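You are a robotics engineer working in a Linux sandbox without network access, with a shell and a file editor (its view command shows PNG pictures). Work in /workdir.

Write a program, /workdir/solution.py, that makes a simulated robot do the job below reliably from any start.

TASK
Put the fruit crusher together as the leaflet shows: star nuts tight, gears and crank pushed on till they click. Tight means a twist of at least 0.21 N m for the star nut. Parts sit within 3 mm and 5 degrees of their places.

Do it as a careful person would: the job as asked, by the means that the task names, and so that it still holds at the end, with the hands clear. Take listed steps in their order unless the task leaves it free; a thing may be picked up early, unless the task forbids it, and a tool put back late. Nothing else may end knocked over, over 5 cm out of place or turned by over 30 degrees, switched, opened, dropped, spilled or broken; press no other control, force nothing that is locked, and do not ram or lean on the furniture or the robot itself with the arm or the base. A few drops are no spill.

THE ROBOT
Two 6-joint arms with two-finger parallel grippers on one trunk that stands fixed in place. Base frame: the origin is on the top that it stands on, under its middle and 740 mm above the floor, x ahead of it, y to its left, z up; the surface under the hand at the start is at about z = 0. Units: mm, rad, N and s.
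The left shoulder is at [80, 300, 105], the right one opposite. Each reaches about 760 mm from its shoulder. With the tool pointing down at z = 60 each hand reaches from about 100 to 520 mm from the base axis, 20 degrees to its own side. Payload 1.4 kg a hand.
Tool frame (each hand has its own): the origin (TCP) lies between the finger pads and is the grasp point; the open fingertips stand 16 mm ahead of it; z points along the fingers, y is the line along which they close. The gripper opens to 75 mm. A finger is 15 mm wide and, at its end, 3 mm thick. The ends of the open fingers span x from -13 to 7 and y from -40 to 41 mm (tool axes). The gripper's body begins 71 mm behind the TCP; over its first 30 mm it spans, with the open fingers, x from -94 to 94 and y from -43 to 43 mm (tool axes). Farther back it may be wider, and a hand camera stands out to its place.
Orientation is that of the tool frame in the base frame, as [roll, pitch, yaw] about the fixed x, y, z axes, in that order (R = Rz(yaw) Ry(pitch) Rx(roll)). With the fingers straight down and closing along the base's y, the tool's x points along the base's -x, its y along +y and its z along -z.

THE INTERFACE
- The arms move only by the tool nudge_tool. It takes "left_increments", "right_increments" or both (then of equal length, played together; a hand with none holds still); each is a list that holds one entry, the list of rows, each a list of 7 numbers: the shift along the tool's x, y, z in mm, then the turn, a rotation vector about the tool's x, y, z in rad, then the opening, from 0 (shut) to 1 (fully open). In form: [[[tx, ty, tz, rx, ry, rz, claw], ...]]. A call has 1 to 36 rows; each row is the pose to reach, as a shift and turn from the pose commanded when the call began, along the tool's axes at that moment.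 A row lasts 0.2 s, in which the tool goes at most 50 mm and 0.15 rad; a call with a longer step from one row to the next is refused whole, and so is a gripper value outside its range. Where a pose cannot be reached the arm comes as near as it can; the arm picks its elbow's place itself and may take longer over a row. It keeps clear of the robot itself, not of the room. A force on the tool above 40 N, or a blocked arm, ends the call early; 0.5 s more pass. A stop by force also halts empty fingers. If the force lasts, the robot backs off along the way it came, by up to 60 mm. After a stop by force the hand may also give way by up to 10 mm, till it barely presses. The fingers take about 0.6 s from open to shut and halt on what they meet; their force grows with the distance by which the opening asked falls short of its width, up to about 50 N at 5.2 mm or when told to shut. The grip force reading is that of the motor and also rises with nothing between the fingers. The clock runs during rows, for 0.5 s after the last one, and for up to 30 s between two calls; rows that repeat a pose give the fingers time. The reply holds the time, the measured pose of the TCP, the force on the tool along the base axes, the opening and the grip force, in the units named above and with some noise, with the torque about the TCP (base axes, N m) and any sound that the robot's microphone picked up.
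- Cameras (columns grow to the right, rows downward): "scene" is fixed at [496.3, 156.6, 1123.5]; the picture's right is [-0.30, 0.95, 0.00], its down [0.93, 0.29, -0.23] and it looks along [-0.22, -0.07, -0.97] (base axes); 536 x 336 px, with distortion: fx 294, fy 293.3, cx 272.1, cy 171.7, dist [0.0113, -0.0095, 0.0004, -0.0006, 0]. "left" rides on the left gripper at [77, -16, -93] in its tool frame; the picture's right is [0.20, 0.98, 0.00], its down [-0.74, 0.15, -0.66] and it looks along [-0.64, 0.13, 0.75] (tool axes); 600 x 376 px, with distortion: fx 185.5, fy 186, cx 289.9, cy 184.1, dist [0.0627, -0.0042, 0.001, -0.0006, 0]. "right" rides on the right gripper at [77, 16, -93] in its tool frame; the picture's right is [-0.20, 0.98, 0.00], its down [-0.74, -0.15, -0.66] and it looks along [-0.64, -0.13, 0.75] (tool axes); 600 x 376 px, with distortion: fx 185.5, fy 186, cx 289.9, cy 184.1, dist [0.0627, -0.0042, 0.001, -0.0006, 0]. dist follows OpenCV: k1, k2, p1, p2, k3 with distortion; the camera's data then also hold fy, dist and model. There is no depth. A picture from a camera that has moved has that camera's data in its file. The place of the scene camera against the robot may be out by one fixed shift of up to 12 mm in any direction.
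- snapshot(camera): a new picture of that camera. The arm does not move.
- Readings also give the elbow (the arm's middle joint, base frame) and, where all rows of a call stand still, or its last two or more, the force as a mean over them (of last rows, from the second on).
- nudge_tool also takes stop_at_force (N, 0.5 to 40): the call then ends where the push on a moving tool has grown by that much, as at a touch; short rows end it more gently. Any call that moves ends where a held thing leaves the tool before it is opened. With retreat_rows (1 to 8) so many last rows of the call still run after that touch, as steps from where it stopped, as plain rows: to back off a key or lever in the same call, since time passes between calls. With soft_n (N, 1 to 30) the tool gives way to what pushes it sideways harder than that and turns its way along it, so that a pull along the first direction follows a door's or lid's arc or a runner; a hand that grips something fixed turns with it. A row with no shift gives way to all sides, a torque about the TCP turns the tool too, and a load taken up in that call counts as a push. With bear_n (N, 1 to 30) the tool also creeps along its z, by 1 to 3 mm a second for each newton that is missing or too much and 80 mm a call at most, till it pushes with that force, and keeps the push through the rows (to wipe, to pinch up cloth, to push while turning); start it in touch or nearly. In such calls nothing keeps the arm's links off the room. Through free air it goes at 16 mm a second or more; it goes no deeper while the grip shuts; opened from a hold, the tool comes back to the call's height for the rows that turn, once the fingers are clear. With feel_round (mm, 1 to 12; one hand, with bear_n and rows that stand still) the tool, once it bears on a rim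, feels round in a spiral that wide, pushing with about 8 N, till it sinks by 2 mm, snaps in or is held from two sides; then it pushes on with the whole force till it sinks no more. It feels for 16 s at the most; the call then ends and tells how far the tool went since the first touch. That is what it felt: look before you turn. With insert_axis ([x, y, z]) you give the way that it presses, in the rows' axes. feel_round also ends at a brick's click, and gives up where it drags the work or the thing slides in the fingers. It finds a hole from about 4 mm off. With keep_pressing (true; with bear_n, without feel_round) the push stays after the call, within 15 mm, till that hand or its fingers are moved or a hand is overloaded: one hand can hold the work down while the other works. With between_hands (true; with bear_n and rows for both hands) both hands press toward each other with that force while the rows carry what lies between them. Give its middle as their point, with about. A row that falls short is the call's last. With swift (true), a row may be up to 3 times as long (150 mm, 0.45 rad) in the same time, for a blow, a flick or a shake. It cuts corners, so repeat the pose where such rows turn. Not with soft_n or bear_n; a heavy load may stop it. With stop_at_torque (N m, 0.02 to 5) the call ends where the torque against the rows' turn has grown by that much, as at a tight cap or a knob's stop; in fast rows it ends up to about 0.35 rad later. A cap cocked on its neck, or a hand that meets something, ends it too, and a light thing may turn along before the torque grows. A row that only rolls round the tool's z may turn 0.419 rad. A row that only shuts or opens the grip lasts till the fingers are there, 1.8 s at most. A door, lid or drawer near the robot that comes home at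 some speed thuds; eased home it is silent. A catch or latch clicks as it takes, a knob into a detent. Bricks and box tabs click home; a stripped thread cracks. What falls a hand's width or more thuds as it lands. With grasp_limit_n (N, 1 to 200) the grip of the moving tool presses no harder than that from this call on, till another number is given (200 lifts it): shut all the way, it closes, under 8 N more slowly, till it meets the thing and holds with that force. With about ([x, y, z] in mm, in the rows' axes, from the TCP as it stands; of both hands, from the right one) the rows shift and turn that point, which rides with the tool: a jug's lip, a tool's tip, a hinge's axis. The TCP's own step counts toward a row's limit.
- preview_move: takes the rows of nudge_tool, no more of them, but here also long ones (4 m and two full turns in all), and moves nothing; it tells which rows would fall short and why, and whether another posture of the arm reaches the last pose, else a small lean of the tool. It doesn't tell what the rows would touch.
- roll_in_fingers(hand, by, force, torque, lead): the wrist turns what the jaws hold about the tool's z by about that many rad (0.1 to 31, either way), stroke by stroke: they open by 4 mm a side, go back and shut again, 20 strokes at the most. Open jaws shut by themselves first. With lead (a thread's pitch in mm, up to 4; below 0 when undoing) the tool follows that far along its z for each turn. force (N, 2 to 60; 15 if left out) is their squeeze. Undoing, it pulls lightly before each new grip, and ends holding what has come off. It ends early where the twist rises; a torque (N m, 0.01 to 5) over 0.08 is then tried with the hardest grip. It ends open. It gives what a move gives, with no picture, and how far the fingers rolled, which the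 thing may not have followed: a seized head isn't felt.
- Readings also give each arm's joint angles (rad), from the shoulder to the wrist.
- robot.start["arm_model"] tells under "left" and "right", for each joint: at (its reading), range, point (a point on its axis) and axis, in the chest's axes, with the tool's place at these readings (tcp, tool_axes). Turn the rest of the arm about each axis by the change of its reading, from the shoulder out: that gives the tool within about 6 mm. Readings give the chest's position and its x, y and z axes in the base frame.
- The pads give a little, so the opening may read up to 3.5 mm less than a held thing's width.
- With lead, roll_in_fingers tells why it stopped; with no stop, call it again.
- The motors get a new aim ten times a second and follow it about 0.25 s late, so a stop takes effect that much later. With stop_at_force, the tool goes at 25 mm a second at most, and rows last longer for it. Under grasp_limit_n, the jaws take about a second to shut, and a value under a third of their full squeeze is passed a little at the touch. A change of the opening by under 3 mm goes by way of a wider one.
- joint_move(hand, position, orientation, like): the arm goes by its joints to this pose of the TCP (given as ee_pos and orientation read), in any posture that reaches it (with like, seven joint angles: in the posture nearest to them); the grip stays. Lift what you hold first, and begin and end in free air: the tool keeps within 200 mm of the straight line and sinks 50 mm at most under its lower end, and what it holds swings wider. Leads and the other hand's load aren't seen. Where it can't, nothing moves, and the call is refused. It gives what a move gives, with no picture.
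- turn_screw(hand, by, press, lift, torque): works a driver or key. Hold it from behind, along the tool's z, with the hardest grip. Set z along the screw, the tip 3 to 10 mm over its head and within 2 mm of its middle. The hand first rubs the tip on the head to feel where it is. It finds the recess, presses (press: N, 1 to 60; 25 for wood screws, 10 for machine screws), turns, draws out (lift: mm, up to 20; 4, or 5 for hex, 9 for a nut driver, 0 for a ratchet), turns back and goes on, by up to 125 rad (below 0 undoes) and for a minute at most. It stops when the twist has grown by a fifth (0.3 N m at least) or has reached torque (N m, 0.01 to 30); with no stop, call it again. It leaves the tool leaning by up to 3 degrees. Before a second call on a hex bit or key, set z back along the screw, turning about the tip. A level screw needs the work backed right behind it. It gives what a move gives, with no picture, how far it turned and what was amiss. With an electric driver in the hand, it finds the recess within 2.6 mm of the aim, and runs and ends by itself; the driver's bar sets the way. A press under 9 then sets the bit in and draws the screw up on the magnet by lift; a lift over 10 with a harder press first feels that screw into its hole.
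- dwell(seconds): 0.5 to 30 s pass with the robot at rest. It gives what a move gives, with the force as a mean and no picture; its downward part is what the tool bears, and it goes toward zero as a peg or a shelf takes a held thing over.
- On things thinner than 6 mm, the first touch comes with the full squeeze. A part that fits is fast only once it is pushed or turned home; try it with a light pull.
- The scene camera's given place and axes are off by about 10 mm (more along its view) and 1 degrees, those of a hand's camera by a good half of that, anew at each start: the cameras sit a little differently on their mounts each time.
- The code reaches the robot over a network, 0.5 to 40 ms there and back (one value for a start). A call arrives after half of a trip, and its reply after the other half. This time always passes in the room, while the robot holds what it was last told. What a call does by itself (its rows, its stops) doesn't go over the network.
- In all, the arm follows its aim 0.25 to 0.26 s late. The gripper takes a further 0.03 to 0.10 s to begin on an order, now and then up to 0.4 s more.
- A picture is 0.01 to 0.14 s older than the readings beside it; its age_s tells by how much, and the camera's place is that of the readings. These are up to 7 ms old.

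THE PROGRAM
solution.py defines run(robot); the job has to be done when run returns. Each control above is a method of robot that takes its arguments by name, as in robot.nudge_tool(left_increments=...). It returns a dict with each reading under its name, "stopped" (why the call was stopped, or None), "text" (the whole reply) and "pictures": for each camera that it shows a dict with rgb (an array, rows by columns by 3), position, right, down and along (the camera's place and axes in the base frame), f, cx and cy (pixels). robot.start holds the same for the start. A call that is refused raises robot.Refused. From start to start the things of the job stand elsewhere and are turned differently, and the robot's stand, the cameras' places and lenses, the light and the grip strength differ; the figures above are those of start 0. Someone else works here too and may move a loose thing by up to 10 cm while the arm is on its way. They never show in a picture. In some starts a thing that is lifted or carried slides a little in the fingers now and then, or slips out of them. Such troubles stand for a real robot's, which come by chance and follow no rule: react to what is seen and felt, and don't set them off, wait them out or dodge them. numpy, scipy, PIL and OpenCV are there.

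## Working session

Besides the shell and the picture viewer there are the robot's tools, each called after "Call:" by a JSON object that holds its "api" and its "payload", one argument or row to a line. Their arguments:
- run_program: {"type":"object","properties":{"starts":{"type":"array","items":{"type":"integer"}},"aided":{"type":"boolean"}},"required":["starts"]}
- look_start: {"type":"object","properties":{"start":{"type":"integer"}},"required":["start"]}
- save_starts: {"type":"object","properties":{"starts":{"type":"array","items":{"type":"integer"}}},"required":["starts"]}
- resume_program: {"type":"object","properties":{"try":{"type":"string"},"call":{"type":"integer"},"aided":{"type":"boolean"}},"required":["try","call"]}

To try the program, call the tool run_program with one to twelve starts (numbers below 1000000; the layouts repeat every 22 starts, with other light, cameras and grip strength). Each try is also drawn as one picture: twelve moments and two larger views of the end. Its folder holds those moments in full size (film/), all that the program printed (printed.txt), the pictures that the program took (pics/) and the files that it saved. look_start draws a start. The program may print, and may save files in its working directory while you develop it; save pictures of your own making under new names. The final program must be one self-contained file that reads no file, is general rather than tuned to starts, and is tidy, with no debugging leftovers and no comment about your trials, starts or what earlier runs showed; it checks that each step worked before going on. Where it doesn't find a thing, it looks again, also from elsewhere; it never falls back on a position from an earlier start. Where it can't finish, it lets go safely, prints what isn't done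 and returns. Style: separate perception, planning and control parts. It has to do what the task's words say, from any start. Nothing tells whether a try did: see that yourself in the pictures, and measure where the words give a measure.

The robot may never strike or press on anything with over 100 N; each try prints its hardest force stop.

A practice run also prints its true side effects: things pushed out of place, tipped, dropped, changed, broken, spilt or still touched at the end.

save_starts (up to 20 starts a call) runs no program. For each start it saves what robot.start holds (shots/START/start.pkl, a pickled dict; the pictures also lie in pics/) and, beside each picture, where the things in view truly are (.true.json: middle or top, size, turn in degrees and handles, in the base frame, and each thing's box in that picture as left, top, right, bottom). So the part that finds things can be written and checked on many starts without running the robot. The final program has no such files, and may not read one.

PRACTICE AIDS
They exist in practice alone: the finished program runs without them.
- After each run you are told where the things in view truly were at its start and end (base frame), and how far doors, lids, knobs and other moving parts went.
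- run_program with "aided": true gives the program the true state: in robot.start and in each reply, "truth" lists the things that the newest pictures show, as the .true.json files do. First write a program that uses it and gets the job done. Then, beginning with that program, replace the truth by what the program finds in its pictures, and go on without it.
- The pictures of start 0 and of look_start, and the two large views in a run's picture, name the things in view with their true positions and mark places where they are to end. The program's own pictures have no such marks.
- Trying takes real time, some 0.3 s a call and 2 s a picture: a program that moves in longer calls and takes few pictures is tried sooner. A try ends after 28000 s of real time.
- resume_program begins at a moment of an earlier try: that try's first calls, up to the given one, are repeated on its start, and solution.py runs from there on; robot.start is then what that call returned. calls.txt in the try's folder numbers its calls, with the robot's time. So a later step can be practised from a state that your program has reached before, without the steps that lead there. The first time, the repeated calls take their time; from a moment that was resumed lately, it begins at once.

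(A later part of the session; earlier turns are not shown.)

```bash
cd /workdir; cat src/o_mounting.py
```

```text
# ======================================================================
# Control III: bringing a part onto its seat
# ======================================================================

class Fitting:
    """Brings the part that a hand holds onto its seat."""

    BITE, HOME, RINGS = 4.0, 2.5, ((1.3, 4), (2.4, 7))

    def __init__(self, handler, hop, seat):
        self.handler, self.seat, self.play, self.world = handler, seat, hop.drop_play, handler.world
        self.hand, self.arm, self.part, self.frame = hop.hand, handler.arms[hop.hand], hop.hand.held, self.world.frame
        self.goal, self.aside = inverse(self.frame.pose) @ hop.target, np.zeros(3)
        self.spare = (self.goal - seat.local)[:3, 3] @ seat.outward

    @property
    def outward(self):
        return self.frame.pose[:3, :3] @ self.seat.outward

    @property
    def local(self):
        return inverse(self.frame.pose) @ self.part.pose

    @property
    def out(self):
        """How far the part still has to go."""
        return (self.local - self.seat.local)[:3, 3] @ self.seat.outward

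    def target(self, out):
        """The part's pose when it is that far out of its seat."""
        return self.frame.pose @ moved(self.goal, (out - self.spare) * self.seat.outward + self.aside)

    def tool(self, out):
        return self.target(out) @ inverse(self.part.local)

    def path(self):
        """Poses that the tool is going to pass."""
        return [self.tool(self.spare), self.tool(self.spare) @ shift(z=-BACK_OFF)]

    def push(self, out, force, step):
        self.arm.press(self.arm.straight(self.tool(out), step), -force * self.outward, self.part.local[:3, 3])

    def poise(self, out):
        self.arm.line(self.tool(out + 1), 6)
        self.arm.settle(self.tool(out), 0.6, 3, self.part.local[:3, 3], self.outward)

    def wiggle(self, out):
        """Rocks the part about its way in, and rubs it round on the rim that it has met."""
        phases, middle = np.linspace(0, 2 * PI, 17)[1:], self.target(out)[:3, 3]
        angles = 1.4 / self.part.shape.radius * np.sin(phases)
        rubs = np.minimum(3 * np.sin(phases / 2), 2)[:, None] * np.c_[np.cos(2 * phases), np.sin(2 * phases)]
        across = axes_pose(self.outward, X)[:3, :2]
        tools = [moved(turned(self.tool(out), angle * self.outward, middle), across @ rub) for angle, rub in zip(angles, rubs)]
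        self.arm.press(self.arm.joints_for(tools), -self.outward, self.part.local[:3, 3])

    def align(self, doubt):
        """Hovers before the seat, and learns from both hands' cameras how the part lies to it."""
        self.aside = np.zeros(3)
        self.arm.line(self.tool(self.seat.travel + HOVER + 2), 6)
        self.arm.make_aim_sure()
        self.world.belief.loosen(self.part, self.part.about_middle(spread(1.2, 0)) + self.hand.grip_slack(doubt, 2 * doubt))
        self.handler.watch(self.hand, self.part)
        self.handler.witness(self.hand, self.part, self.part.pose[:3, 3], self.arm.joints_for(self.path()))

    def enter(self):
        """Tells whether the part got past the rim of its seat."""
        inside = self.seat.travel - self.BITE
        self.poise(self.seat.travel + HOVER - 1)
        self.push(inside - 4, 1, 2)
        if self.out > inside:
            self.wiggle(inside - 4)
        return self.out < inside

    def bring_home(self):
        """Tells whether the part went all the way."""
        for force in (2, 6):
            self.push(self.spare - 2, force * (self.spare < 1), 5)
            if self.spare + self.HOME < self.out < self.seat.travel - self.BITE:
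                self.wiggle(max(self.out - 6, self.spare - 2))
            self.arm.relax()
            if self.out < self.spare + self.HOME:
                return True
        return False

    def mount(self):
        """Tries spot by spot, in rings round where the way in seems to be; a small part is then taken anew."""
        across = axes_pose(self.seat.outward, X)[:3, :2]
        for doubt, (radius, count) in zip((1, 3), self.RINGS):
            self.align(doubt)
            for offset in [np.zeros(2), *circle(radius, count)]:
                self.aside = across @ offset
                if self.enter() and self.bring_home():
                    return
            self.world.belief.loosen(self.frame, self.frame.about_middle(spread((0.5, 0.5, 0), (0, 0, 0.2))))
        self.arm.line(self.tool(self.seat.travel + 20), 6)
        self.hand.grip = replace(self.hand.grip, mounts=not self.part.kind.small)
        raise Setback(f"the {self.seat.name} does not go on")

    def release(self, out=0.0):
        seated = self.frame.pose @ moved(self.seat.nearest(self.local), out * self.seat.outward)
        self.part.put(self.frame, seated, spread(1.5, 1.5))
        self.seat.part = self.part
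        self.handler.let_go(self.hand, self.play)

    def run(self):
        self.handler.carry(self.hand, self.target(self.seat.travel + 20))
        self.mount()
        self.release()


class DishFitting(Fitting):
    """The dish has room all round, so nothing guides it: it is steered all the way down."""

    def enter(self):
        self.poise(self.seat.travel + HOVER)
        self.arm.line(self.tool(self.spare + 20), 12)
        self.poise(self.spare + 4)
        return True


class ClickFitting(Fitting):
    """A gear or the crank is pushed along its shaft till it clicks."""

    BITE, RINGS = 7.5, ((2.5, 4), (4.0, 7))

    def bring_home(self):
        sounds = len(self.handler.sounds)
        self.push(0, 1, 3)
        if self.out > 5:
            self.wiggle(0)
        for force in (4, 7, 10, 14):
            if self.out < 7 and not self.handler.has_clicked(sounds):
                self.arm.press([self.hand.motors], -force * self.outward, self.part.local[:3, 3], begin=0.6)
                self.world.belief.loosen(self.frame, self.frame.about_middle(spread((0.03, 0.1, 0), (0, 0, 0.03))) * force ** 2)
        self.arm.relax()
        return self.handler.has_clicked(sounds)


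class NutFitting(Fitting):
    """A star nut is turned on the top of its stud till its thread has caught."""

    def __init__(self, handler, hop, seat):
        super().__init__(handler, hop, seat)
        self.angle = first_turn(self.world, self.hand, hop.target, seat.travel)
        self.start = self.goal = self.goal @ rot_z(self.angle)

    def turning(self, out, step):
        angles = np.linspace(0, self.angle, int(self.angle / step) + 2)
        return self.target(out) @ rot_z(-angles) @ inverse(self.part.local)

    def path(self):
        turning = self.turning(self.seat.travel, 0.4)
        return [*turning, turning[-1] @ shift(z=-BACK_OFF)]

    def enter(self):
        self.poise(self.seat.travel + HOVER - 1)
        self.push(self.seat.travel - 2, 2, 2)
        path = self.arm.joints_for(self.turning(self.seat.travel - 2, 0.09)[1:])
        self.arm.press(path, -2 * self.outward, self.part.local[:3, 3], begin=1.0)
        self.arm.relax()
        return True

    def bring_home(self):
        """Tells whether the nut stands a light pull."""
        before = self.out
        self.arm.line(moved(self.hand.tool.pose, 7 * self.outward), 2.5)
        caught = self.out < before + 3
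        if caught:
            self.arm.relax()
        return caught

    def release(self):
        super().release(self.seat.travel - 1)


class Tightening:
    """Runs a nut that has caught its thread down the stud, stroke by stroke, and tightens it.

    On the way down the grip is so light that the pads slip before the thread takes harm.
    """

    SQUEEZE, SEATED, TIGHT, TORQUE = 3.0, 0.3, 0.5, 0.7

    def __init__(self, handler, seat):
        self.handler, self.seat, self.nut, self.frame = handler, seat, seat.part, handler.world.frame
        self.stroke = best_stroke(handler.world, seat)
        self.hand, self.arm, self.rise = self.stroke.hand, handler.arms[self.stroke.hand], 0.0

    @property
    def out(self):
        return float(np.clip((self.nut.local - self.seat.local)[2, 3], 0, self.seat.travel))

    @property
    def twist(self):
        """The torque with which the nut holds against the hand, with the joints' friction."""
        lever = (self.hand.tool.pose[:3, 3] - self.nut.middle) / 1000
        return (self.arm.torque + np.cross(lever, self.arm.force))[2]

    def tool(self, share=1.0):
        """The tool's pose when it has made that share of the stroke."""
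        return self.frame.pose @ self.seat.local @ shift(z=self.out) @ rot_z(-share * self.stroke.angle) @ self.stroke.tool

    def aims(self, shares):
        return self.arm.lead(self.arm.joints_for([moved(self.tool(share), self.rise * Z) for share in shares]))

    def strokes(self, count):
        """Ends with the fingers still shut, and tells whether all went through."""
        shares = np.linspace(0, 1, int(self.stroke.angle / 0.33) + 2)
        back, forth = self.aims(shares[-2::-1]), self.aims(shares[1:])
        wide, narrow = (NUT_WIDTH + 2 * STROKE_PLAY) / FULL_GAP, (NUT_WIDTH - self.SQUEEZE) / FULL_GAP
        aims = [self.arm.aim] + (back + back[-1:] * 2 + forth + forth[-1:] * 2) * count
        openings = ([wide] * (len(back) + 2) + [narrow] * (len(forth) + 2)) * count
        if self.arm.play(aims[:-1], openings, swift=True)["stopped"]:
            return False
        if not NUT_WIDTH - self.SQUEEZE + 0.7 < self.hand.gap < NUT_WIDTH + 2:
            raise Setback(f"the fingers closed to {self.hand.gap:.0f} mm on the star nut")
        angle = count * self.stroke.angle
        self.nut.local = self.nut.local @ shift(z=-min(PITCH * angle / (2 * PI), self.out)) @ rot_z(-angle)
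        self.handler.world.belief.loosen(self.nut, spread((0, 0, 0.3), (0, 0, 4)))
        self.rise = np.clip(self.rise + 0.6 * (self.tool() - self.hand.tool.pose)[2, 3], -5, 5)
        return True

    def regain(self, share):
        """Opens the fingers and brings them to that share of the stroke."""
        self.arm.set_gap(NUT_WIDTH + 2 * STROKE_PLAY)
        self.arm.make_aim_sure()
        self.arm.line(self.tool(share))
        self.arm.settle(self.tool(share))

    def wrench(self):
        """Twists the nut with the hardest grip and a set torque; tells whether it held against that."""
        self.regain(0.2)
        self.arm.set_gap(0)
        for _ in range(3):
            onward = turned(self.hand.tool.pose, -0.01 * Z, self.nut.middle)
            self.arm.press(self.arm.joints_for([onward]), np.zeros(3), np.zeros(3), -1000 * self.TORQUE * Z)
            if self.twist > self.TIGHT:
                self.arm.relax()
                return True
        self.regain(1.0)
        return False

    def run(self):
        self.handler.reach(self.hand, self.nut, self.tool, NUT_WIDTH + 2 * STROKE_PLAY)
        count = 2 if self.stroke.angle > 60 * DEG else 3
        for _ in range(int(1.8 * self.seat.travel / PITCH * 2 * PI / self.stroke.angle / count)):
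            if not self.strokes(count):
                self.regain(1.0)
            elif (self.twist > self.SEATED or self.out == 0) and self.wrench():
                break
        else:
            raise Setback("the star nut does not get tight")
        self.handler.let_go(self.hand, STROKE_PLAY)
        self.handler.watch(self.hand, self.nut)
        if self.out > 3.5:
            raise Setback(f"the star nut is stiff {self.out:.0f} mm above its seat")
        self.seat.done = True


def verify(handler, seat):
    """Looks at a part that was let go on its seat, from the side too if there is any doubt.

    That a gear or the crank has clicked tells more about its place than a picture does.
    """
    part = seat.part
    hand = min(handler.world.hands, key=lambda hand: norm(hand.tool.pose[:3, 3] - part.middle))
    sightings = [handler.sight(hand, part)]
    if sightings[0].score < SURE_FIT or sightings[0].share < 0.3 or not seat.holds(part.local):
        sightings.append(handler.witness(hand, part, part.middle))
    if all(sighting.absent for sighting in sightings):
        raise Missing(part, "is not on its seat")
    if not (handler.has_clicked() if seat.clicks else seat.holds(part.local)):
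        seat.part = None
        raise Setback(f"the {seat.name} does not sit right")
    seat.done = True


def fitting_for(seat):
    return ClickFitting if seat.clicks else {DISH: DishFitting, NUT: NutFitting}.get(seat.kind, Fitting)
```

```bash
cd /workdir; cat src/m_arms.py src/n_handling.py
```

```text
# ======================================================================
# Control I: moving the soft arms
# ======================================================================

STIFFNESS = np.array([80, 80, 80, 10, 10, 10]) * 1e3
FRICTION_LAG = np.array([4.5, 12, 9, 7, 7.5, 6.5]) * 1e-3
OWN_DROOP = np.array([0, -2.5, 0, 0, 0, 0]) * 1e-3


def motor_angles(reply, hand):
    """The joint readings, refined by the finer reading of the tool's place."""
    angles = np.array(reply[hand.name + "_joint angles"])[[0, 1, 3, 4, 5, 6]]
    jacobian = tool_jacobian(hand.side, angles)[:3]
    miss = np.array(reply[hand.name + "_ee_pos"]) - forward(hand.side, angles)[:3, 3]
    return angles + jacobian.T @ np.linalg.solve(jacobian @ jacobian.T + 1e5 * np.eye(3), miss)


class Arm:
    """Commands one arm. The aim is what its joints are told; they trail it by their friction and their load."""

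    def __init__(self, robot, hand, on_reply):
        self.robot, self.hand, self.on_reply = robot, hand, on_reply
        self.direction, self.trim, self.opening = np.zeros(6), np.zeros(6), 1.0
        self.read(robot.start)
        self.aim, self.aim_is_sure = hand.motors, False

    def read(self, reply):
        self.hand.read(motor_angles(reply, self.hand), self.direction)
        self.hand.gap = reply[self.hand.name + "_finger_gap"]
        self.force, self.torque = (np.array(reply[self.hand.name + key]) for key in ("_wrist_force", "_ft_torque"))

    def make_aim_sure(self):
        """After a stop the robot sets the aim by itself; this sets it to a known one. Needs free air."""
        if not self.aim_is_sure:
            aim = np.clip(self.hand.motors, JOINT_LOW + 0.02, JOINT_HIGH - 0.02)
            tool = forward(self.hand.side, aim)
            self.on_reply(self.robot.joint_move(
                hand=self.hand.name, position=tool[:3, 3].tolist(),
                orientation=Rotation.from_matrix(tool[:3, :3]).as_euler("xyz").tolist()))
            self.aim, self.aim_is_sure = aim, True

    def play(self, aims, openings=None, **options):
        """Runs through the aims, with the fingers' opening for each if given; returns the last reply."""
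        side, pace = self.hand.side, 2.8 if "swift" in options else 1.0
        stops, rows = [self.aim, *np.clip(aims, JOINT_LOW + 0.005, JOINT_HIGH - 0.005)], []
        for last, aim, opening in zip(stops, stops[1:], openings or itertools.repeat(self.opening)):
            stride = np.divide(difference(forward(side, last), forward(side, aim)), (44, 0.13)).max()
            rows += [np.append(row, opening) for row in np.linspace(last, aim, int(stride / pace) + 2)[1:]]
        while True:
            rows = np.array(rows)
            twists = np.array([to_twist(t) for t in inverse(forward(side, self.aim)) @ forward(side, rows[:36, :6])])
            count = (np.maximum.accumulate(np.linalg.norm(twists[:, 3:], axis=1)) < 2.6).sum()
            increments = {self.hand.name + "_increments": [np.c_[twists[:count], rows[:count, 6]].tolist()]}
            reply = self.robot.nudge_tool(**increments, **options)
            self.on_reply(reply)
            self.aim, self.opening, rows = rows[count - 1, :6], float(rows[count - 1, 6]), rows[count:]
            if reply["stopped"] or "out of reach" in reply["text"]:
                self.aim, self.aim_is_sure, rows = self.hand.motors, False, []
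            if not len(rows):
                return reply

    def give(self, motors, force, point, torque=(0, 0, 0)):
        """How far the aim must lie beyond the joints for the hand to press with a force at a point, and a torque."""
        wrench = np.r_[force, np.cross(point, force) + torque]
        return wrench @ adjoint(self.hand.base) @ joint_screws(self.hand.side, motors + self.hand.errors) / STIFFNESS

    def unloaded(self, motors):
        """The aim at which the joints rest at these angles with no pull on them."""
        held = self.hand.held
        if not held:
            return motors + OWN_DROOP
        middle = apply(self.hand.tool_at(motors) @ held.local, held.shape.middle)
        return motors + OWN_DROOP + self.give(motors, held.kind.weight * Z, middle)

    def lead(self, path):
        """The aims that draw the joints along the path against their friction.

        What settling has just found to be needed beyond that is kept for each joint till it turns round.
        """
        aims, last, trim, self.trim = [], self.hand.motors.copy(), self.trim, np.zeros(6)
        for motors in path:
            moving = np.abs(motors - last) > 0.002
            direction = np.where(moving, np.sign(motors - last), self.direction)
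            trim, last, self.direction = trim * (direction == self.direction), np.where(moving, motors, last), direction
            aims.append(self.unloaded(motors) + FRICTION_LAG * direction + trim)
        return aims

    def glide(self, path, openings=None):
        """Follows the path through free air."""
        aims = self.lead(path)
        if self.play(aims + aims[-1:], openings and openings + openings[-1:])["stopped"]:
            raise Setback(f"the {self.hand.name} arm was stopped on its way")

    def travel(self, stops, opening):
        """Goes through the stops by its joints, easing into the last; the fingers move once it is well on its way."""
        self.make_aim_sure()
        path, self.trim = [self.hand.motors], np.zeros(6)
        for stop in stops:
            path += list(np.linspace(path[-1], stop, int(sweep(path[-1], stop) / (40 if self.hand.held else 55)) + 2)[1:])
        path = path[1:-1] + [path[-2] + share * (path[-1] - path[-2]) for share in (0.7, 0.92, 1.0)]
        waiting = min(3, len(path) - 1)
        self.glide(path, [self.opening] * waiting + [opening] * (len(path) - waiting))

    def joints_for(self, tools):
        path = self.hand.motors_for(np.array([self.hand.eased(tool) for tool in tools]))
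        if not ((path > JOINT_LOW - 0.02) & (path < JOINT_HIGH + 0.02)).all():
            raise Setback(f"the {self.hand.name} arm cannot reach that far")
        return path

    def straight(self, tool, step):
        """Joint angles along the straight line from where the tool is to this pose."""
        start = self.hand.tool.pose
        distance, angle = difference(start, tool)
        count = int(max(distance / step, angle / 0.08)) + 1
        return self.joints_for([between(start, tool, (k + 1) / count) for k in range(count)])

    def line(self, tool, step=10.0):
        self.glide(self.straight(tool, step))

    def press(self, path, force, point, torque=(0, 0, 0), begin=0.0):
        """Follows the path while a force at a point, given in the tool's axes, builds up from a share of it."""
        count = int((1 - begin) * norm(force) / 4) + 1
        path = list(path) + [path[-1]] * max(count - len(path), 0)
        shares = np.minimum(begin + (1 - begin) * np.arange(1, len(path) + 1) / count, 1)
        aims = [aim + share * self.give(motors, force, apply(self.hand.tool_at(motors), point), torque)
                for aim, motors, share in zip(self.lead(path), path, shares)]
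        if self.play(aims + aims[-1:])["stopped"]:
            raise Setback(f"the {self.hand.name} arm was stopped while it pressed")

    def relax(self):
        """Eases the aim back to where the joints are, so that the hand presses on nothing."""
        aim, self.trim = self.unloaded(self.hand.motors), np.zeros(6)
        self.play(np.linspace(self.aim, aim, int(sweep(self.aim, aim) / 15) + 2)[1:])

    def settle(self, tool, tolerance=1.2, tries=4, point=(0, 0, 10), free=np.zeros(3)):
        """Corrects until the point, given in the tool's axes, is within the tolerance, but for the free direction.

        Returns by how much it still misses.
        """
        for count in range(tries + 1):
            miss = apply(tool, point) - apply(self.hand.tool.pose, point)
            aside = miss - 0.8 * free * (miss @ free)
            if count == tries or norm(aside) < tolerance and difference(tool, self.hand.tool.pose)[1] < 0.8 * DEG:
                lag = self.aim - self.unloaded(self.hand.motors) - FRICTION_LAG * self.direction
                self.trim = np.clip(lag, -FRICTION_LAG, FRICTION_LAG) * (norm(aside) < 2 * tolerance)
                return norm(aside)
            wanted = self.straight(moved(tool, aside - miss), np.inf)[-1]
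            error, rest = wanted - self.hand.motors, self.unloaded(wanted)
            moving, onward = np.abs(error) > 0.0018, np.sign(error) == self.direction
            self.direction = np.where(moving, np.sign(error), self.direction)
            aim = np.where(moving, np.where(onward, self.aim + error, rest + FRICTION_LAG * self.direction), self.aim)
            slack = FRICTION_LAG * [2, 2, 2, 4, 4, 4] + (0.0 if self.aim_is_sure else 0.02)
            self.play([np.clip(aim, rest - slack, rest + slack)] * 2)

    def set_gap(self, gap, **options):
        self.opening = float(np.clip(gap / FULL_GAP, 0, 1))
        self.play([self.aim] * 2, **options)
# ======================================================================
# Control II: looking, taking, carrying and putting down
# ======================================================================

class Missing(Setback):
    """A thing is not where it was believed to be."""

    def __init__(self, thing, message):
        super().__init__(f"the {thing.kind.name} {message}")
        self.thing = thing


class Handler:
    def __init__(self, robot):
        self.robot, self.world, self.sounds = robot, World(), []
        self.arms = {hand: Arm(robot, hand, self.read) for hand in self.world.hands}
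        self.eyes = Eyes(robot, self.world)

    def read(self, reply):
        self.sounds += re.findall("snap|click|pop", str(reply.get("heard")))
        for arm in self.arms.values():
            arm.read(reply)

    def has_clicked(self, since=0):
        """Whether a part was heard to click home after so many sounds, and not to come off again."""
        return len(self.sounds) > since and self.sounds[-1] != "pop"

    def go(self, hand, motors, gap=SHUT):
        """Moves through free air; empty fingers go to the gap on the way."""
        arm = self.arms[hand]
        if not np.isfinite(motors).all():
            raise Setback(f"the {hand.name} arm cannot reach that far")
        space = Space(self.world, hand, floor=self.world.unseen_height)
        stops = space.route(hand.motors, motors, hand.gap if hand.held else max(gap, hand.gap), hand.held)
        arm.travel(stops, arm.opening if hand.held else min(gap / FULL_GAP, 1.0))

    def park(self, hand):
        if sweep(hand.motors, PARKED) > 60:
            self.go(hand, PARKED)

    def look(self, hand):
        """Takes a picture and learns from it where the frame is."""
        picture, frame = self.eyes.picture(hand), self.world.frame
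        if frame.known and not self.eyes.follow(picture, frame).seen:
            sighting = self.eyes.follow(picture, frame, frame.about_middle(spread((4, 4, 0.1), (0.1, 0.1, 2))))
            if sighting.absent and sighting.length > 700:
                raise Missing(frame, "is not where it was")
        for thing in self.world.things:
            if thing.kind is HOPPER and thing.parent is frame and frame.known:
                self.eyes.follow(picture, thing)
        return picture

    def sight(self, hand, part):
        """Takes a picture with the hand's camera and learns from it where the part is."""
        if self.world.holder(part):
            slack = self.world.holder(part).grip_slack(5, 14)
        else:
            slack = part.about_middle(spread(4, 4) if part.parent else spread((7, 7, 1), (3, 3, 12)))
        picture = self.look(hand)
        self.eyes.check_loose_things(picture, but=part)
        return self.eyes.follow(picture, part, slack)

    def witness(self, hand, part, point, path=()):
        """Lets the other hand look at a point of the part, from the side, and out of the way of the hand's path."""
        other, own_view = self.world.other(hand), unit(hand.camera.pose[:3, 3] - point)
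        space = Space(self.world, other, floor=self.world.unseen_height)
        space.add(body for motors in path for body in hand.bodies(motors))
        distances = 100 + part.shape.radius * 0.7, 300
        motors = view_for(space, part, point, distances, lambda views: 4 * (views @ own_view) ** 2)
        if motors is None:
            return Sighting(np.eye(4))
        self.go(other, motors)
        return self.sight(other, part)

    def watch(self, hand, part):
        """Makes sure that a part is still where it was, and learns more closely where that is."""
        if hand.held is part:
            if hand.has_lost_part:
                raise Missing(part, "has left the fingers")
            self.world.belief.loosen(part, hand.grip_slack(0.4, 1))
            if self.sight(hand, part).absent and not self.witness(hand, part, part.middle).seen and hand.grip.mounts:
                hand.grip = replace(hand.grip, mounts=False)
                raise Setback(f"it cannot be seen how the {part.kind.name} sits in the fingers")
        else:
            sighting = self.sight(hand, part)
            if sighting.absent or not sighting.seen and not part.parent and sighting.length > 60:
                raise Missing(part, "is not where it was")

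    def check_steady(self, part, before, millimetres, degrees):
        """Plans no longer hold if the part lies too far from where it lay before, in its parent's axes."""
        distance, angle = difference(before @ shift(*part.shape.middle), part.local @ shift(*part.shape.middle))
        if distance > millimetres or angle > degrees * DEG:
            raise Setback(f"the {part.kind.name} lies {distance:.0f} mm and {angle / DEG:.0f} degrees from where it did")

    def reach(self, hand, part, tool, gap):
        """Brings the fingers, open to the gap, round the part; tool() tells where that is by the latest picture."""
        arm, planned = self.arms[hand], part.local
        self.park(self.world.other(hand))
        self.go(hand, hand.motors_for(hand.eased(tool() @ shift(z=-BACK_OFF))), gap)
        self.watch(hand, part)
        if not part.parent:
            self.check_steady(part, planned, 6, 12)
        poised = hand.eased(tool() @ shift(z=4 - BACK_OFF))
        if arm.settle(poised, 2.5, 2, free=poised[:3, 2]) > 5:
            raise Setback(f"the {hand.name} hand does not get in line with the {part.kind.name}")
        arm.line(tool() @ shift(z=-12))
        self.watch(hand, part)
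        arm.line(tool(), 5)
        if arm.settle(tool()) > 4:
            raise Setback(f"the {hand.name} hand does not get round the {part.kind.name}")

    def take(self, hop, part):
        """Grips the part and lifts it."""
        hand, arm = hop.hand, self.arms[hop.hand]
        slant = inverse(part.pose) @ hop.source
        self.reach(hand, part, lambda: part.pose @ slant @ hop.grip.tool, hop.grip.width + 2 * hop.pick_play)
        arm.set_gap(0)
        if not max(hop.grip.width - 5, 1) < hand.gap < hop.grip.width + 3:
            message = f"left a gap of {hand.gap:.0f} mm between the fingers"
            raise Setback(f"the {part.kind.name} {message}") if part.parent else Missing(part, message)
        symmetry = min(part.kind.symmetries, key=lambda symmetry: difference(symmetry, slant)[1])
        x, _, z, _, pitch, _ = to_twist(inverse(hand.tool.pose) @ part.pose @ symmetry @ hop.grip.tool)
        part.put(hand.tool, hand.tool.pose @ shift(x, 0, z) @ rot_y(pitch) @ inverse(hop.grip.tool), spread(0.3, 0.5))
        hand.held, hand.grip, hand.gripped_gap = part, hop.grip, hand.gap
        self.world.belief.loosen(part, hand.grip_slack(1.2, 2.5))
        arm.line(moved(hand.tool.pose, hop.way_out))
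        self.watch(hand, part)

    def carry(self, hand, target):
        """Brings what the hand holds to a pose in free air."""
        part, gripped = hand.held, hand.held.local
        self.park(self.world.other(hand))
        self.go(hand, hand.motors_for(hand.eased(target @ inverse(gripped))))
        self.watch(hand, part)
        self.check_steady(part, gripped, 3 + part.shape.radius / 20, 6)

    def let_go(self, hand, play):
        """Opens the fingers a little and draws them back."""
        arm, hand.held = self.arms[hand], None
        arm.set_gap(hand.gap + 2 + 2 * play)
        arm.line(hand.tool.pose @ shift(z=-BACK_OFF), 8)

    def set_down(self, hop):
        """Leaves the part on the board, to take it up in another way."""
        hand, arm, part = hop.hand, self.arms[hop.hand], hop.hand.held
        self.carry(hand, moved(hop.target, LIFT * Z))
        arm.line(moved(hop.target, 6 * Z) @ inverse(part.local), 8)
        arm.line(moved(hop.target, -3 * Z) @ inverse(part.local), 3)
        arm.relax()
        part.put(None, part.kind.at_rest(part.pose, BOARD_TOP), spread((3, 3, 0.5), (1.5, 1.5, 8)))
        self.let_go(hand, hop.drop_play)
        if self.sight(hand, part).score < SURE_FIT:
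            part.forget()

    def back_off(self, hand):
        """Gets a hand out of whatever it may be touching."""
        arm = self.arms[hand]
        arm.relax()
        if not hand.held and arm.opening * FULL_GAP < hand.gap:
            arm.set_gap(hand.gap + 10)
        if Space(self.world, hand).free(hand.motors[None], hand.gap, hand.held)[0] < 12:
            way = moved(hand.tool.pose, 25 * Z) if hand.held else hand.tool.pose @ shift(z=-25)
            if hand.room(hand.motors_for(way)) > -0.02:
                arm.line(way, 8)
```

```bash
cd /workdir; cat src/l_plans.py src/q_job.py
```

```text
# ======================================================================
# Planning II: which hand takes a part, how, and where it is put down on the way
# ======================================================================

BACK_OFF, LIFT, HOVER = 35.0, 30.0, 5.0
PICK_PLAYS, DROP_PLAYS = (8.0, 4.0), (3.5, 2.0)
HOP_COST = 3.0
FIRST_TURN, STROKE_PLAY = 35 * DEG, 4.0


class Station:
    """Equivalent poses in which a part is taken or left, and what each grip of each hand costs there.

    The costs start as cheap guesses; the full check is made only for those that a plan relies on.
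    """

    def __init__(self, spaces, grips, poses, extra=0.0, way_out=LIFT * Z, plays=DROP_PLAYS):
        self.spaces, self.grips, self.poses, self.way_out, self.choices = spaces, grips, poses, way_out, plays
        self.tools = poses[:, None] @ np.array([grip.tool for grip in grips])
        self.costs = np.array([self.guess(space) for space in spaces]) + np.reshape(extra, (-1, 1))
        self.plays = {}

    def guess(self, space):
        hand = space.hand
        costs = np.maximum(awkwardness(hand, hand.motors_for(self.tools)),
                           awkwardness(hand, hand.motors_for(moved(self.tools, self.way_out))))
        tools = self.tools[np.isfinite(costs)]
        lowest = space.height(apply(tools, np.vstack([HAND_HULL, hand.camera_shape.corners[8::2]]))).min(-1)
        costs[np.isfinite(costs)] += np.where(lowest > -3, 0.5 * (1 + tools[:, 2, 2]), np.inf)
        return costs

    def carried(self, variant, grip):
        """Tool poses that are passed with the part in the hand."""
        return np.array([moved(self.tools[variant, grip], self.way_out * k) for k in (0.3, 0.6, 1)])

    def check(self, arm, variant, grip):
        space, tool, width = self.spaces[arm], self.tools[variant, grip], self.grips[grip].width
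        hand, leeway = space.hand, self.grips[grip].leeway + space.leeway
        backing = hand.motors_for(np.array([moved(tool @ shift(z=-back), up * Z)
                                            for back, up in ((0, 0), (12, 0), (BACK_OFF, 0), (BACK_OFF, 25))]))
        carrying = hand.motors_for(self.carried(variant, grip))
        best = np.inf, 0.0
        if hand.room(np.vstack([backing[:3], carrying])).min() > 0.03 and hand.room(backing[3]) > -0.1:
            for extra, play in enumerate(self.choices):
                if extra < best[0]:
                    beside, above = map(np.min, space.clearance(backing, min(width + 2 * play, FULL_GAP), fine=True))
                    if above + leeway > 1.0:
                        best = min(best, (extra + crowding(beside + leeway) + 1.5 * max(1 - above / 6, 0) ** 2, play))
        if best[0] < np.inf:
            best = best[0] + crowding(space.clearance(carrying, width, fine=True)[0].min() + leeway) / 2, best[1]
        self.costs[arm, variant, grip] += best[0]
        self.plays[arm, variant, grip] = best[1]


class StudStation(Station):
    """A nut has to be turned onto its stud before it is let go."""

    def carried(self, variant, grip):
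        turning = self.poses[variant] @ rot_z(FIRST_TURN * np.array([0.5, 1])) @ self.grips[grip].tool
        return np.vstack([super().carried(variant, grip), moved(turning, 0.6 * self.way_out), moved(turning, self.way_out)])


def crowding(clearance):
    return 4 * max(1 - clearance / 8, 0) ** 2 if clearance > 0.3 else np.inf


def wrist_levers(hand, tools, points, direction):
    """With what lever a force along the direction at each point bends the wrist of a hand at each tool pose."""
    links = hand.links_at(np.nan_to_num(hand.motors_for(tools)))
    return np.linalg.norm([(np.cross(points - link[..., :3, 3], direction) * link[..., :3, axis]).sum(-1)
                           for link, axis in zip(links[3:], (1, 0, 2))], axis=0)


@dataclass
class Hop:
    """One carry: the hand takes the part at source with the grip and leaves it at target."""
    hand: Hand
    grip: Grip
    source: np.ndarray
    target: np.ndarray
    way_out: np.ndarray
    pick_play: float
    drop_play: float
    final: bool
    cost: float


def cheapest_chain(first, rests, last, most_hops):
    """The cheapest carries from first to last by way of rests, as (cost, [(from, to, arm, grip)])."""
    grip_costs = np.array([grip.cost for grip in first.grips]) + HOP_COST
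    takes, leaves = [first] + [take for _, take in rests], [leave for leave, _ in rests] + [last]
    taking = np.array([(s.costs.min(1) + grip_costs).ravel() for s in takes])
    leaving = np.array([s.costs.min(1).ravel() for s in leaves])
    reached, history, best = np.r_[0, np.full(len(rests), np.inf)], [], (np.inf, [])
    for _ in range(most_hops):
        holding = reached[:, None] + taking
        arriving = holding.min(0) + leaving
        history.append((holding.argmin(0), arriving.argmin(1)))
        if arriving[-1].min() < best[0]:
            chain, to = [], len(rests)
            for sources, holds in reversed(history):
                chain.insert(0, (takes[sources[holds[to]]], leaves[to], *divmod(holds[to], len(first.grips))))
                to = sources[holds[to]] - 1
            best = arriving[-1].min(), chain
        reached = np.r_[np.inf, arriving[:-1].min(1)]
    return best


def checked_chain(first, rests, last, most_hops):
    """The first carry of the cheapest chain that stands the full check, or None."""
    for _ in range(1500):
        cost, chain = cheapest_chain(first, rests, last, most_hops)
        if not chain:
            return None
        uses = [(station, arm, station.costs[arm, :, grip].argmin(), grip)
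                for source, target, arm, grip in chain for station in (source, target)]
        doubtful = [use for use in uses if use[1:] not in use[0].plays]
        if not doubtful:
            (source, arm, start, grip), (target, _, end, _) = uses[:2]
            return Hop(source.spaces[arm].hand, first.grips[grip], source.poses[start], target.poses[end], source.way_out,
                       source.plays[arm, start, grip], target.plays[arm, end, grip], target is last, cost)
        doubtful[0][0].check(*doubtful[0][1:])
    return None


class Planner:
    """A grip is the less liked the more often it has been tried on a part."""

    def __init__(self, world):
        self.world, self.tried = world, []

    def spaces(self, part, leeway=0.0):
        return [Space(self.world, hand, ignore=[part], other_arm=False, leeway=leeway) for hand in self.world.hands]

    def seat_station(self, spaces, grips, seat):
        kind, frame = seat.kind, self.world.frame.pose
        outward = frame[:3, :3] @ seat.outward
        poses, extra = frame @ seat.local @ kind.symmetries, 0.0
        if kind is DISH:
            leans = np.array([6, 8, 11])
            poses = np.array([turned(p, -lean * DEG * p[:3, 1], apply(p, (kind.shape.low[0] + 3, 0, 0)))
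                              for p in poses for lean in leans])
            extra = np.tile(leans / 5, 2)
        elif kind in (WHITE_ROLLER, BLACK_ROLLER):
            drops = np.array([0, 5, 9])
            poses, extra = np.vstack([moved(poses, drop * Z) for drop in drops]), np.repeat(drops / 4, len(poses))
        elif kind in (NUT, CRANK):
            poses = poses[0] @ rot_z(np.arange(24) * PI / 12)
            extra = (1 + poses[:, 2, 0]) * (kind is CRANK)
        station = (StudStation if kind is NUT else Station)(spaces, grips, poses, extra, outward * (seat.travel + HOVER))
        station.costs[..., [not grip.mounts for grip in grips]] = np.inf
        if seat.clicks:
            station.costs += [wrist_levers(space.hand, station.tools, poses[0, :3, 3], outward) / 30 for space in spaces]
        return station

    def free_spots(self, space, part):
        """Places on the board with room around them: near the part, and near some within easy reach."""
        board, reach = self.world.board, part.shape.radius
        half = board.shape.high[:2] - max(0.8 * reach, 35)
        spots = apply(board.pose, grid(np.linspace(-half[0], half[0], 14), np.linspace(-half[1], half[1], 38), 15))
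        room = space.distances(spots, 150.0) - reach
        wishes = [part.middle[:2], (430, 0), (400, 220), (400, -220), (260, 380), (260, -380)]
        picks = {np.argmin(np.linalg.norm(spots[:, :2] - wish, axis=1) + 6 * np.maximum(55 - room, 0)) for wish in wishes}
        return [spots[k, :2] for k in sorted(picks) if room[k] > 12]

    def rest_stations(self, spaces, grips, part, rests):
        """Pairs of stations, for leaving the part on the board in one of the rests and for taking it up again."""
        kind, pairs = part.kind, []
        for spot, rest in itertools.product(self.free_spots(spaces[0], part), rests):
            leans, costs = kind.leans(rest)
            extra = np.repeat(costs, kind.symmetry) + norm(spot - part.middle[:2]) / 600
            for yaw in np.arange(0, 2 * PI / (kind.symmetry if rest[2, 2] > 0.9 else 1) - 0.01, PI / 6):
                poses = np.array([kind.standing(rot_z(yaw) @ lean, *spot, BOARD_TOP) for lean in leans])
                pairs.append((Station(spaces, grips, (poses[:, None] @ kind.symmetries).reshape(-1, 4, 4), extra),
                              Station(spaces, grips, poses[0] @ kind.symmetries, 0.2, plays=PICK_PLAYS)))
        return pairs

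    def pick_station(self, spaces, part, way_out):
        """The fingers may come to a small part at a slant to its sides, since it rights itself between them."""
        kind, lying = part.kind, part.pose @ part.kind.symmetries
        slants = [(placed, side, share * kind.teeter) for placed in lying for side in placed[:3, :2].T
                  for share in (0.5, -0.5, 1, -1) if kind.teeter and abs(side[2]) < 0.5]
        poses = [turned(placed, angle * unit(np.cross(Z, side)), part.middle) for placed, side, angle in slants]
        station = Station(spaces, kind.grips, np.array([*lying, *poses]), 0.0, way_out, PICK_PLAYS)
        for variant, (_, side, angle) in enumerate(slants, len(lying)):
            closes_on_side = np.abs(station.tools[variant, :, :3, 1] @ side) > 0.9
            station.costs[:, variant] += np.where(closes_on_side, 10 * abs(angle), np.inf)
        for hop in (hop for tried, hop in self.tried if tried is part):
            station.costs[self.world.hands.index(hop.hand), :, kind.grips.index(hop.grip)] += 1.5
        return station

    def holding_station(self, spaces, part):
        """In a hand, the grip that the part is held with is the only one to begin with."""
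        hand, kind = self.world.holder(part), part.kind
        actual = Grip(inverse(part.local), hand.grip.width, 1.0, hand.grip.mounts, leeway=1.5)
        station, use = Station(spaces, kind.grips + [actual], part.pose[None]), (self.world.hands.index(hand), 0, len(kind.grips))
        station.costs[:] = np.inf
        station.costs[use] = station.plays[use] = 0.0
        return station

    def first_hop(self, spaces, part, seat):
        """A part is put down on the way only if that is much the easier, and as it lies only if that is needed too."""
        way_out = self.world.frame.pose[:3, :3] @ seat.outward * (seat.travel + HOVER) if part.parent else LIFT * Z
        first = self.holding_station(spaces, part) if self.world.holder(part) else self.pick_station(spaces, part, way_out)
        last, kind, rests = self.seat_station(spaces, first.grips, seat), part.kind, []
        hop, lying = checked_chain(first, [], last, 1), kind.nearest_rest(part.pose)[0]
        for rest, fair_cost in ((0, 3 * HOP_COST), (1 if lying == 3 else lying, 5 * HOP_COST)):
            if (not hop or hop.cost > fair_cost) and (rest or not rests):
                rests += self.rest_stations(spaces, first.grips, part, kind.rests[rest:rest + 1])
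                hop = checked_chain(first, rests, last, 5) or hop
        return hop

    def next_hop(self, part, seat):
        """The first carry on the part's way to its seat; if there is no other way, the hand may graze things."""
        for leeway in (0.0, 2.0):
            hop = self.first_hop(self.spaces(part, leeway), part, seat)
            if hop:
                return hop
        raise Setback(f"no way to take the {part.kind.name} to its seat")

    def way_to_put_down(self, part):
        """A carry that leaves a held part on the board."""
        spaces = self.spaces(part)
        first = self.holding_station(spaces, part)
        for leave, _ in self.rest_stations(spaces, first.grips, part, part.kind.rests):
            hop = checked_chain(first, [], leave, 1)
            if hop:
                return hop
        raise Setback(f"no place to put the {part.kind.name} down")


@dataclass
class Stroke:
    """A hand's turn of a nut: from this pose of the tool in the seat's axes, clockwise by the angle."""
    hand: Hand
    tool: np.ndarray
    angle: float
    worth: float


def first_turn(world, hand, end, travel):
    """The longest turn with which the hand can bring the nut that it holds to this pose on the top of its stud."""
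    angles, space = np.arange(FIRST_TURN, 110 * DEG, 5 * DEG), Space(world, hand, other_arm=False)
    tools, fits = end @ rot_z(angles) @ inverse(hand.held.local), np.ones(len(angles), bool)
    for out in (travel - 2, travel + 20):
        motors = hand.motors_for(moved(tools, out * Z))
        fits &= hand.room(motors) > 0.06
        if fits.any():
            fits[fits] = space.clearance(motors[fits], hand.gap, fine=True)[0] > 3.5
    return angles[max(np.argmin(np.r_[fits, False]) - 1, 0)]


def best_stroke(world, seat):
    """The longest turn that a hand can give the nut all the way down its stud."""
    yaws, strokes = -np.arange(72) * 5 * DEG, []
    for hand, depth, lean in itertools.product(world.hands, (9, 12), range(0, 36, 5)):
        space, fits = Space(world, hand, ignore=[seat.part], other_arm=False), np.ones(len(yaws), bool)
        tools = rot_z(yaws) @ shift(z=NUT_TOP - depth / 2) @ rot_y(PI - lean * DEG) @ shift(1, 0, depth / 2 - 16)
        for out in (0, seat.travel):
            motors = hand.motors_for(world.frame.pose @ seat.local @ moved(tools, out * Z))
            fits &= hand.room(motors) > 0.04
            if fits.any():
                fits[fits] = space.clearance(motors[fits], NUT_WIDTH + 2 * STROKE_PLAY, fine=True)[0] > 2
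        for first in np.flatnonzero(fits):
            angle = (np.argmin(np.r_[np.roll(fits, -first)[:25], False]) - 1) * 5 * DEG
            strokes.append(Stroke(hand, tools[first], angle, angle * (1 + depth / 30 - lean / 100)))
    best = max(strokes, key=lambda stroke: stroke.worth, default=None)
    if not best or best.angle < 10 * DEG:
        raise Setback("no room to turn the star nut")
    return best


def framing(x, y):
    """How far inside a hand's picture, and how far beside its shut fingers, the ray x, y, 1 lies."""
    return np.min([1.35 - np.abs(x), 0.9 - np.abs(y), 0.7 * (np.abs(x) - y - 0.1)], axis=0)


def viewpoints(hand, points, distances, count=12000):
    """Joint angles, chosen by chance, at which the hand's camera has one of the points beside its fingers.

    Returns them with the camera's poses and what it costs to go there, the cheapest first.
    """
    rng = np.random.default_rng(2)
    points = points[rng.integers(len(points), size=count)]
    postures = rng.uniform([-0.5, 0, 0, 0.9, 0.4, -2], [0.5, 0, 0, 3.5, 2.75, 2], (count, 6))
    postures[:, 0] -= hand.side * np.arctan2(*(points - arm_foot(hand.side))[:, 1::-1].T)
    cameras = hand.tool_at(postures) @ hand.camera.local
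    rays = rng.uniform([-0.75, -0.9, 1], [0.75, 0.9, 1], (10 * count, 3))
    rays = unit(rays[framing(*rays.T[:2]) > 0.22][:count])
    cameras[:, :3, 3] = points - np.einsum("nij,nj->ni", cameras[:, :3, :3], rays) * rng.uniform(*distances, (count, 1))
    motors = hand.motors_for(cameras @ inverse(hand.camera.local))
    costs = np.nan_to_num(awkwardness(hand, motors) + sweep(hand.motors, motors) / 500, nan=np.inf, posinf=np.inf)
    order = np.argsort(costs)[:np.isfinite(costs).sum()]
    return motors[order], cameras[order], costs[order]


def in_the_open(bodies, point, eyes):
    """Which of the eyes have none of the bodies between themselves and the point."""
    sees = np.ones(len(eyes), bool)
    for shape, placed in bodies:
        back = inverse(placed)
        margin = min(3.0, shape.outside_by(apply(back, point[None]))[0] - 0.5)
        sees[sees] = ~shape.hides(apply(back, point), apply(back, eyes[sees]), margin)
    return sees


def cheapest_free(space, motors, costs):
    """The number of the cheapest posture that is well clear of everything, or None."""
    order = np.argsort(costs)[:min(np.isfinite(costs).sum(), 600)]
    for first in range(0, len(order), 30):
        some = order[first:first + 30]
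        some = some[space.free(motors[some], space.hand.gap if space.hand.held else SHUT, space.hand.held) > 22]
        if len(some):
            return some[0]
    return None


def view_for(space, thing, point, distances, taste):
    """Joint angles from which the hand's camera sees a point of a thing, or None.

    taste gives a cost for directions from the point to the camera.
    """
    motors, cameras, costs = viewpoints(space.hand, point[None], distances)
    rays = cameras[:, :3, 3] - point
    costs += np.linalg.norm(rays, axis=1) / 60 + taste(unit(rays))
    costs[(rays[:, 2] < 0) | ~in_the_open(space.world.bodies(but=thing) + space.other_arm, point, point + rays)] = np.inf
    best = cheapest_free(space, motors, costs)
    return None if best is None else motors[best]


def view_quality(cameras, point, blinds=()):
    """How well a camera at each of these poses shows a point that lies low, from 0 to 1."""
    rays = cameras[:, :3, 3] - point
    x, y, z = -np.einsum("nji,nj->in", cameras[:, :3, :3], rays)
    x, y, distance = x / np.maximum(z, 1), y / np.maximum(z, 1), np.linalg.norm(rays, axis=1)
    quality = np.prod(np.clip([5 * framing(x, y), 4 * rays[:, 2] / distance - 1.9, (420 - distance) / 260], 0, 1), axis=0)
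    quality[quality > 0] *= in_the_open(blinds, point, cameras[quality > 0, :3, 3])
    return quality


def most_telling_view(world, points, wishes, earlier):
    """The hand and its joint angles that show most of what the earlier camera poses have not; or None."""
    options = []
    for hand in world.hands:
        motors, cameras, costs = (values[:1500] for values in viewpoints(hand, points, (150, 300)))
        cameras, gains = np.vstack([cameras, *(camera[None] for camera in earlier)]), 0.0
        for point, wish in zip(points, wishes):
            blinds = [(shape, placed) for shape, placed in world.bodies() if norm(placed[:3, 3] - point) < 2.5 * shape.radius]
            new, old = np.split(view_quality(cameras, point, blinds), [len(motors)])
            new_rays, old_rays = np.split(unit(cameras[:, :3, 3] - point), [len(motors)])
            sameness = 0.6 + 0.4 * np.exp(12 * (new_rays @ old_rays[old > 0].T - 1))
            gains += wish * new * np.prod(1 - np.minimum(1.6 * old[old > 0], 0.95) * sameness, axis=1)
        costs = (costs + sweep(world.other(hand).motors, PARKED) / 150) / 6 - np.log(gains + 1e-9)
        best = cheapest_free(Space(world, hand, other_arm=False, floor=world.unseen_height), motors, costs)
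        options += [] if best is None else [(costs[best], hand, motors[best])]
    return min(options, key=lambda option: option[0])[1:] if options else None
# ======================================================================
# The job
# ======================================================================

class Job:
    MOST_SETBACKS = 8

    def __init__(self, robot):
        self.robot, self.handler, self.seats = robot, Handler(robot), leaflet()
        self.world = self.handler.world
        self.parts = [self.world.add(seat.kind) for seat in self.seats]
        self.planner, self.scout = Planner(self.world), Scout(self.handler)

    def choose(self, seat):
        """The part for the seat, and its next carry."""
        used = [other.part for other in self.seats]
        spare = [part for part in self.parts if part.kind is seat.kind and part not in used]
        held = [part for part in spare if self.world.holder(part)]
        if not held:
            self.scout.find_again([part for part in self.parts if part in spare or part.newly_lost])
        options, trouble = [], Setback(f"the {seat.name} is nowhere to be seen")
        for part in held or [part for part in spare if part.known]:
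            try:
                options.append((self.planner.next_hop(part, seat), part))
            except Setback as setback:
                trouble = setback
        if not options:
            raise trouble
        return min(options, key=lambda option: option[0].cost)

    def advance(self, seat):
        """Does the next thing that the seat needs."""
        if not self.world.frame.known:
            self.scout.find_frame()
        if seat.part and seat.kind is NUT:
            return Tightening(self.handler, seat).run()
        if seat.part:
            return verify(self.handler, seat)
        hop, part = self.choose(seat)
        if not hop.hand.held:
            self.planner.tried.append((part, hop))
            return self.handler.take(hop, part)
        if hop.final:
            return fitting_for(seat)(self.handler, hop, seat).run()
        return self.handler.set_down(hop)

    def recover(self, setback):
        """Brings the belief in line with what went wrong, and gets the hands free."""
        print(setback)
        gone = [hand.held for hand in self.world.hands if hand.has_lost_part]
        for thing in gone + ([setback.thing] if isinstance(setback, Missing) else []):
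            thing.forget()
            for hand in self.world.hands:
                hand.held = None if hand.held is thing else hand.held
            for seat in self.seats:
                seat.part = None if seat.part is thing else seat.part
        for hand in self.world.hands:
            if sweep(hand.motors, PARKED) > 60:
                self.handler.back_off(hand)

    def persist(self, step, is_done):
        """Repeats a step till its end is reached or too much has gone wrong; tells which."""
        setbacks = 0
        for _ in range(4 * self.MOST_SETBACKS):
            try:
                if not is_done() and setbacks < self.MOST_SETBACKS:
                    step()
            except (Setback, self.robot.Refused) as setback:
                setbacks += 1
                with contextlib.suppress(Setback, self.robot.Refused):
                    self.recover(setback)
        return is_done()

    def withdraw(self):
        """Lays down what a hand still holds, and takes the hands away."""
        for hand in sorted(self.world.hands, key=lambda hand: not hand.held):
            if hand.held:
                self.handler.set_down(self.planner.way_to_put_down(hand.held))
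            self.handler.park(hand)

    def run(self):
        hands = self.world.hands
        if self.persist(self.scout.survey, lambda: self.scout.has_surveyed):
            for seat in self.seats:
                if not self.persist(functools.partial(self.advance, seat), lambda: seat.done):
                    break
        self.persist(self.withdraw, lambda: all(not hand.held and sweep(hand.motors, PARKED) <= 60 for hand in hands))
        undone = [seat.name for seat in self.seats if not seat.done]
        print("Not done: " + ", ".join(undone) if undone else "The fruit crusher is put together.")


def run(robot):
    Job(robot).run()
```

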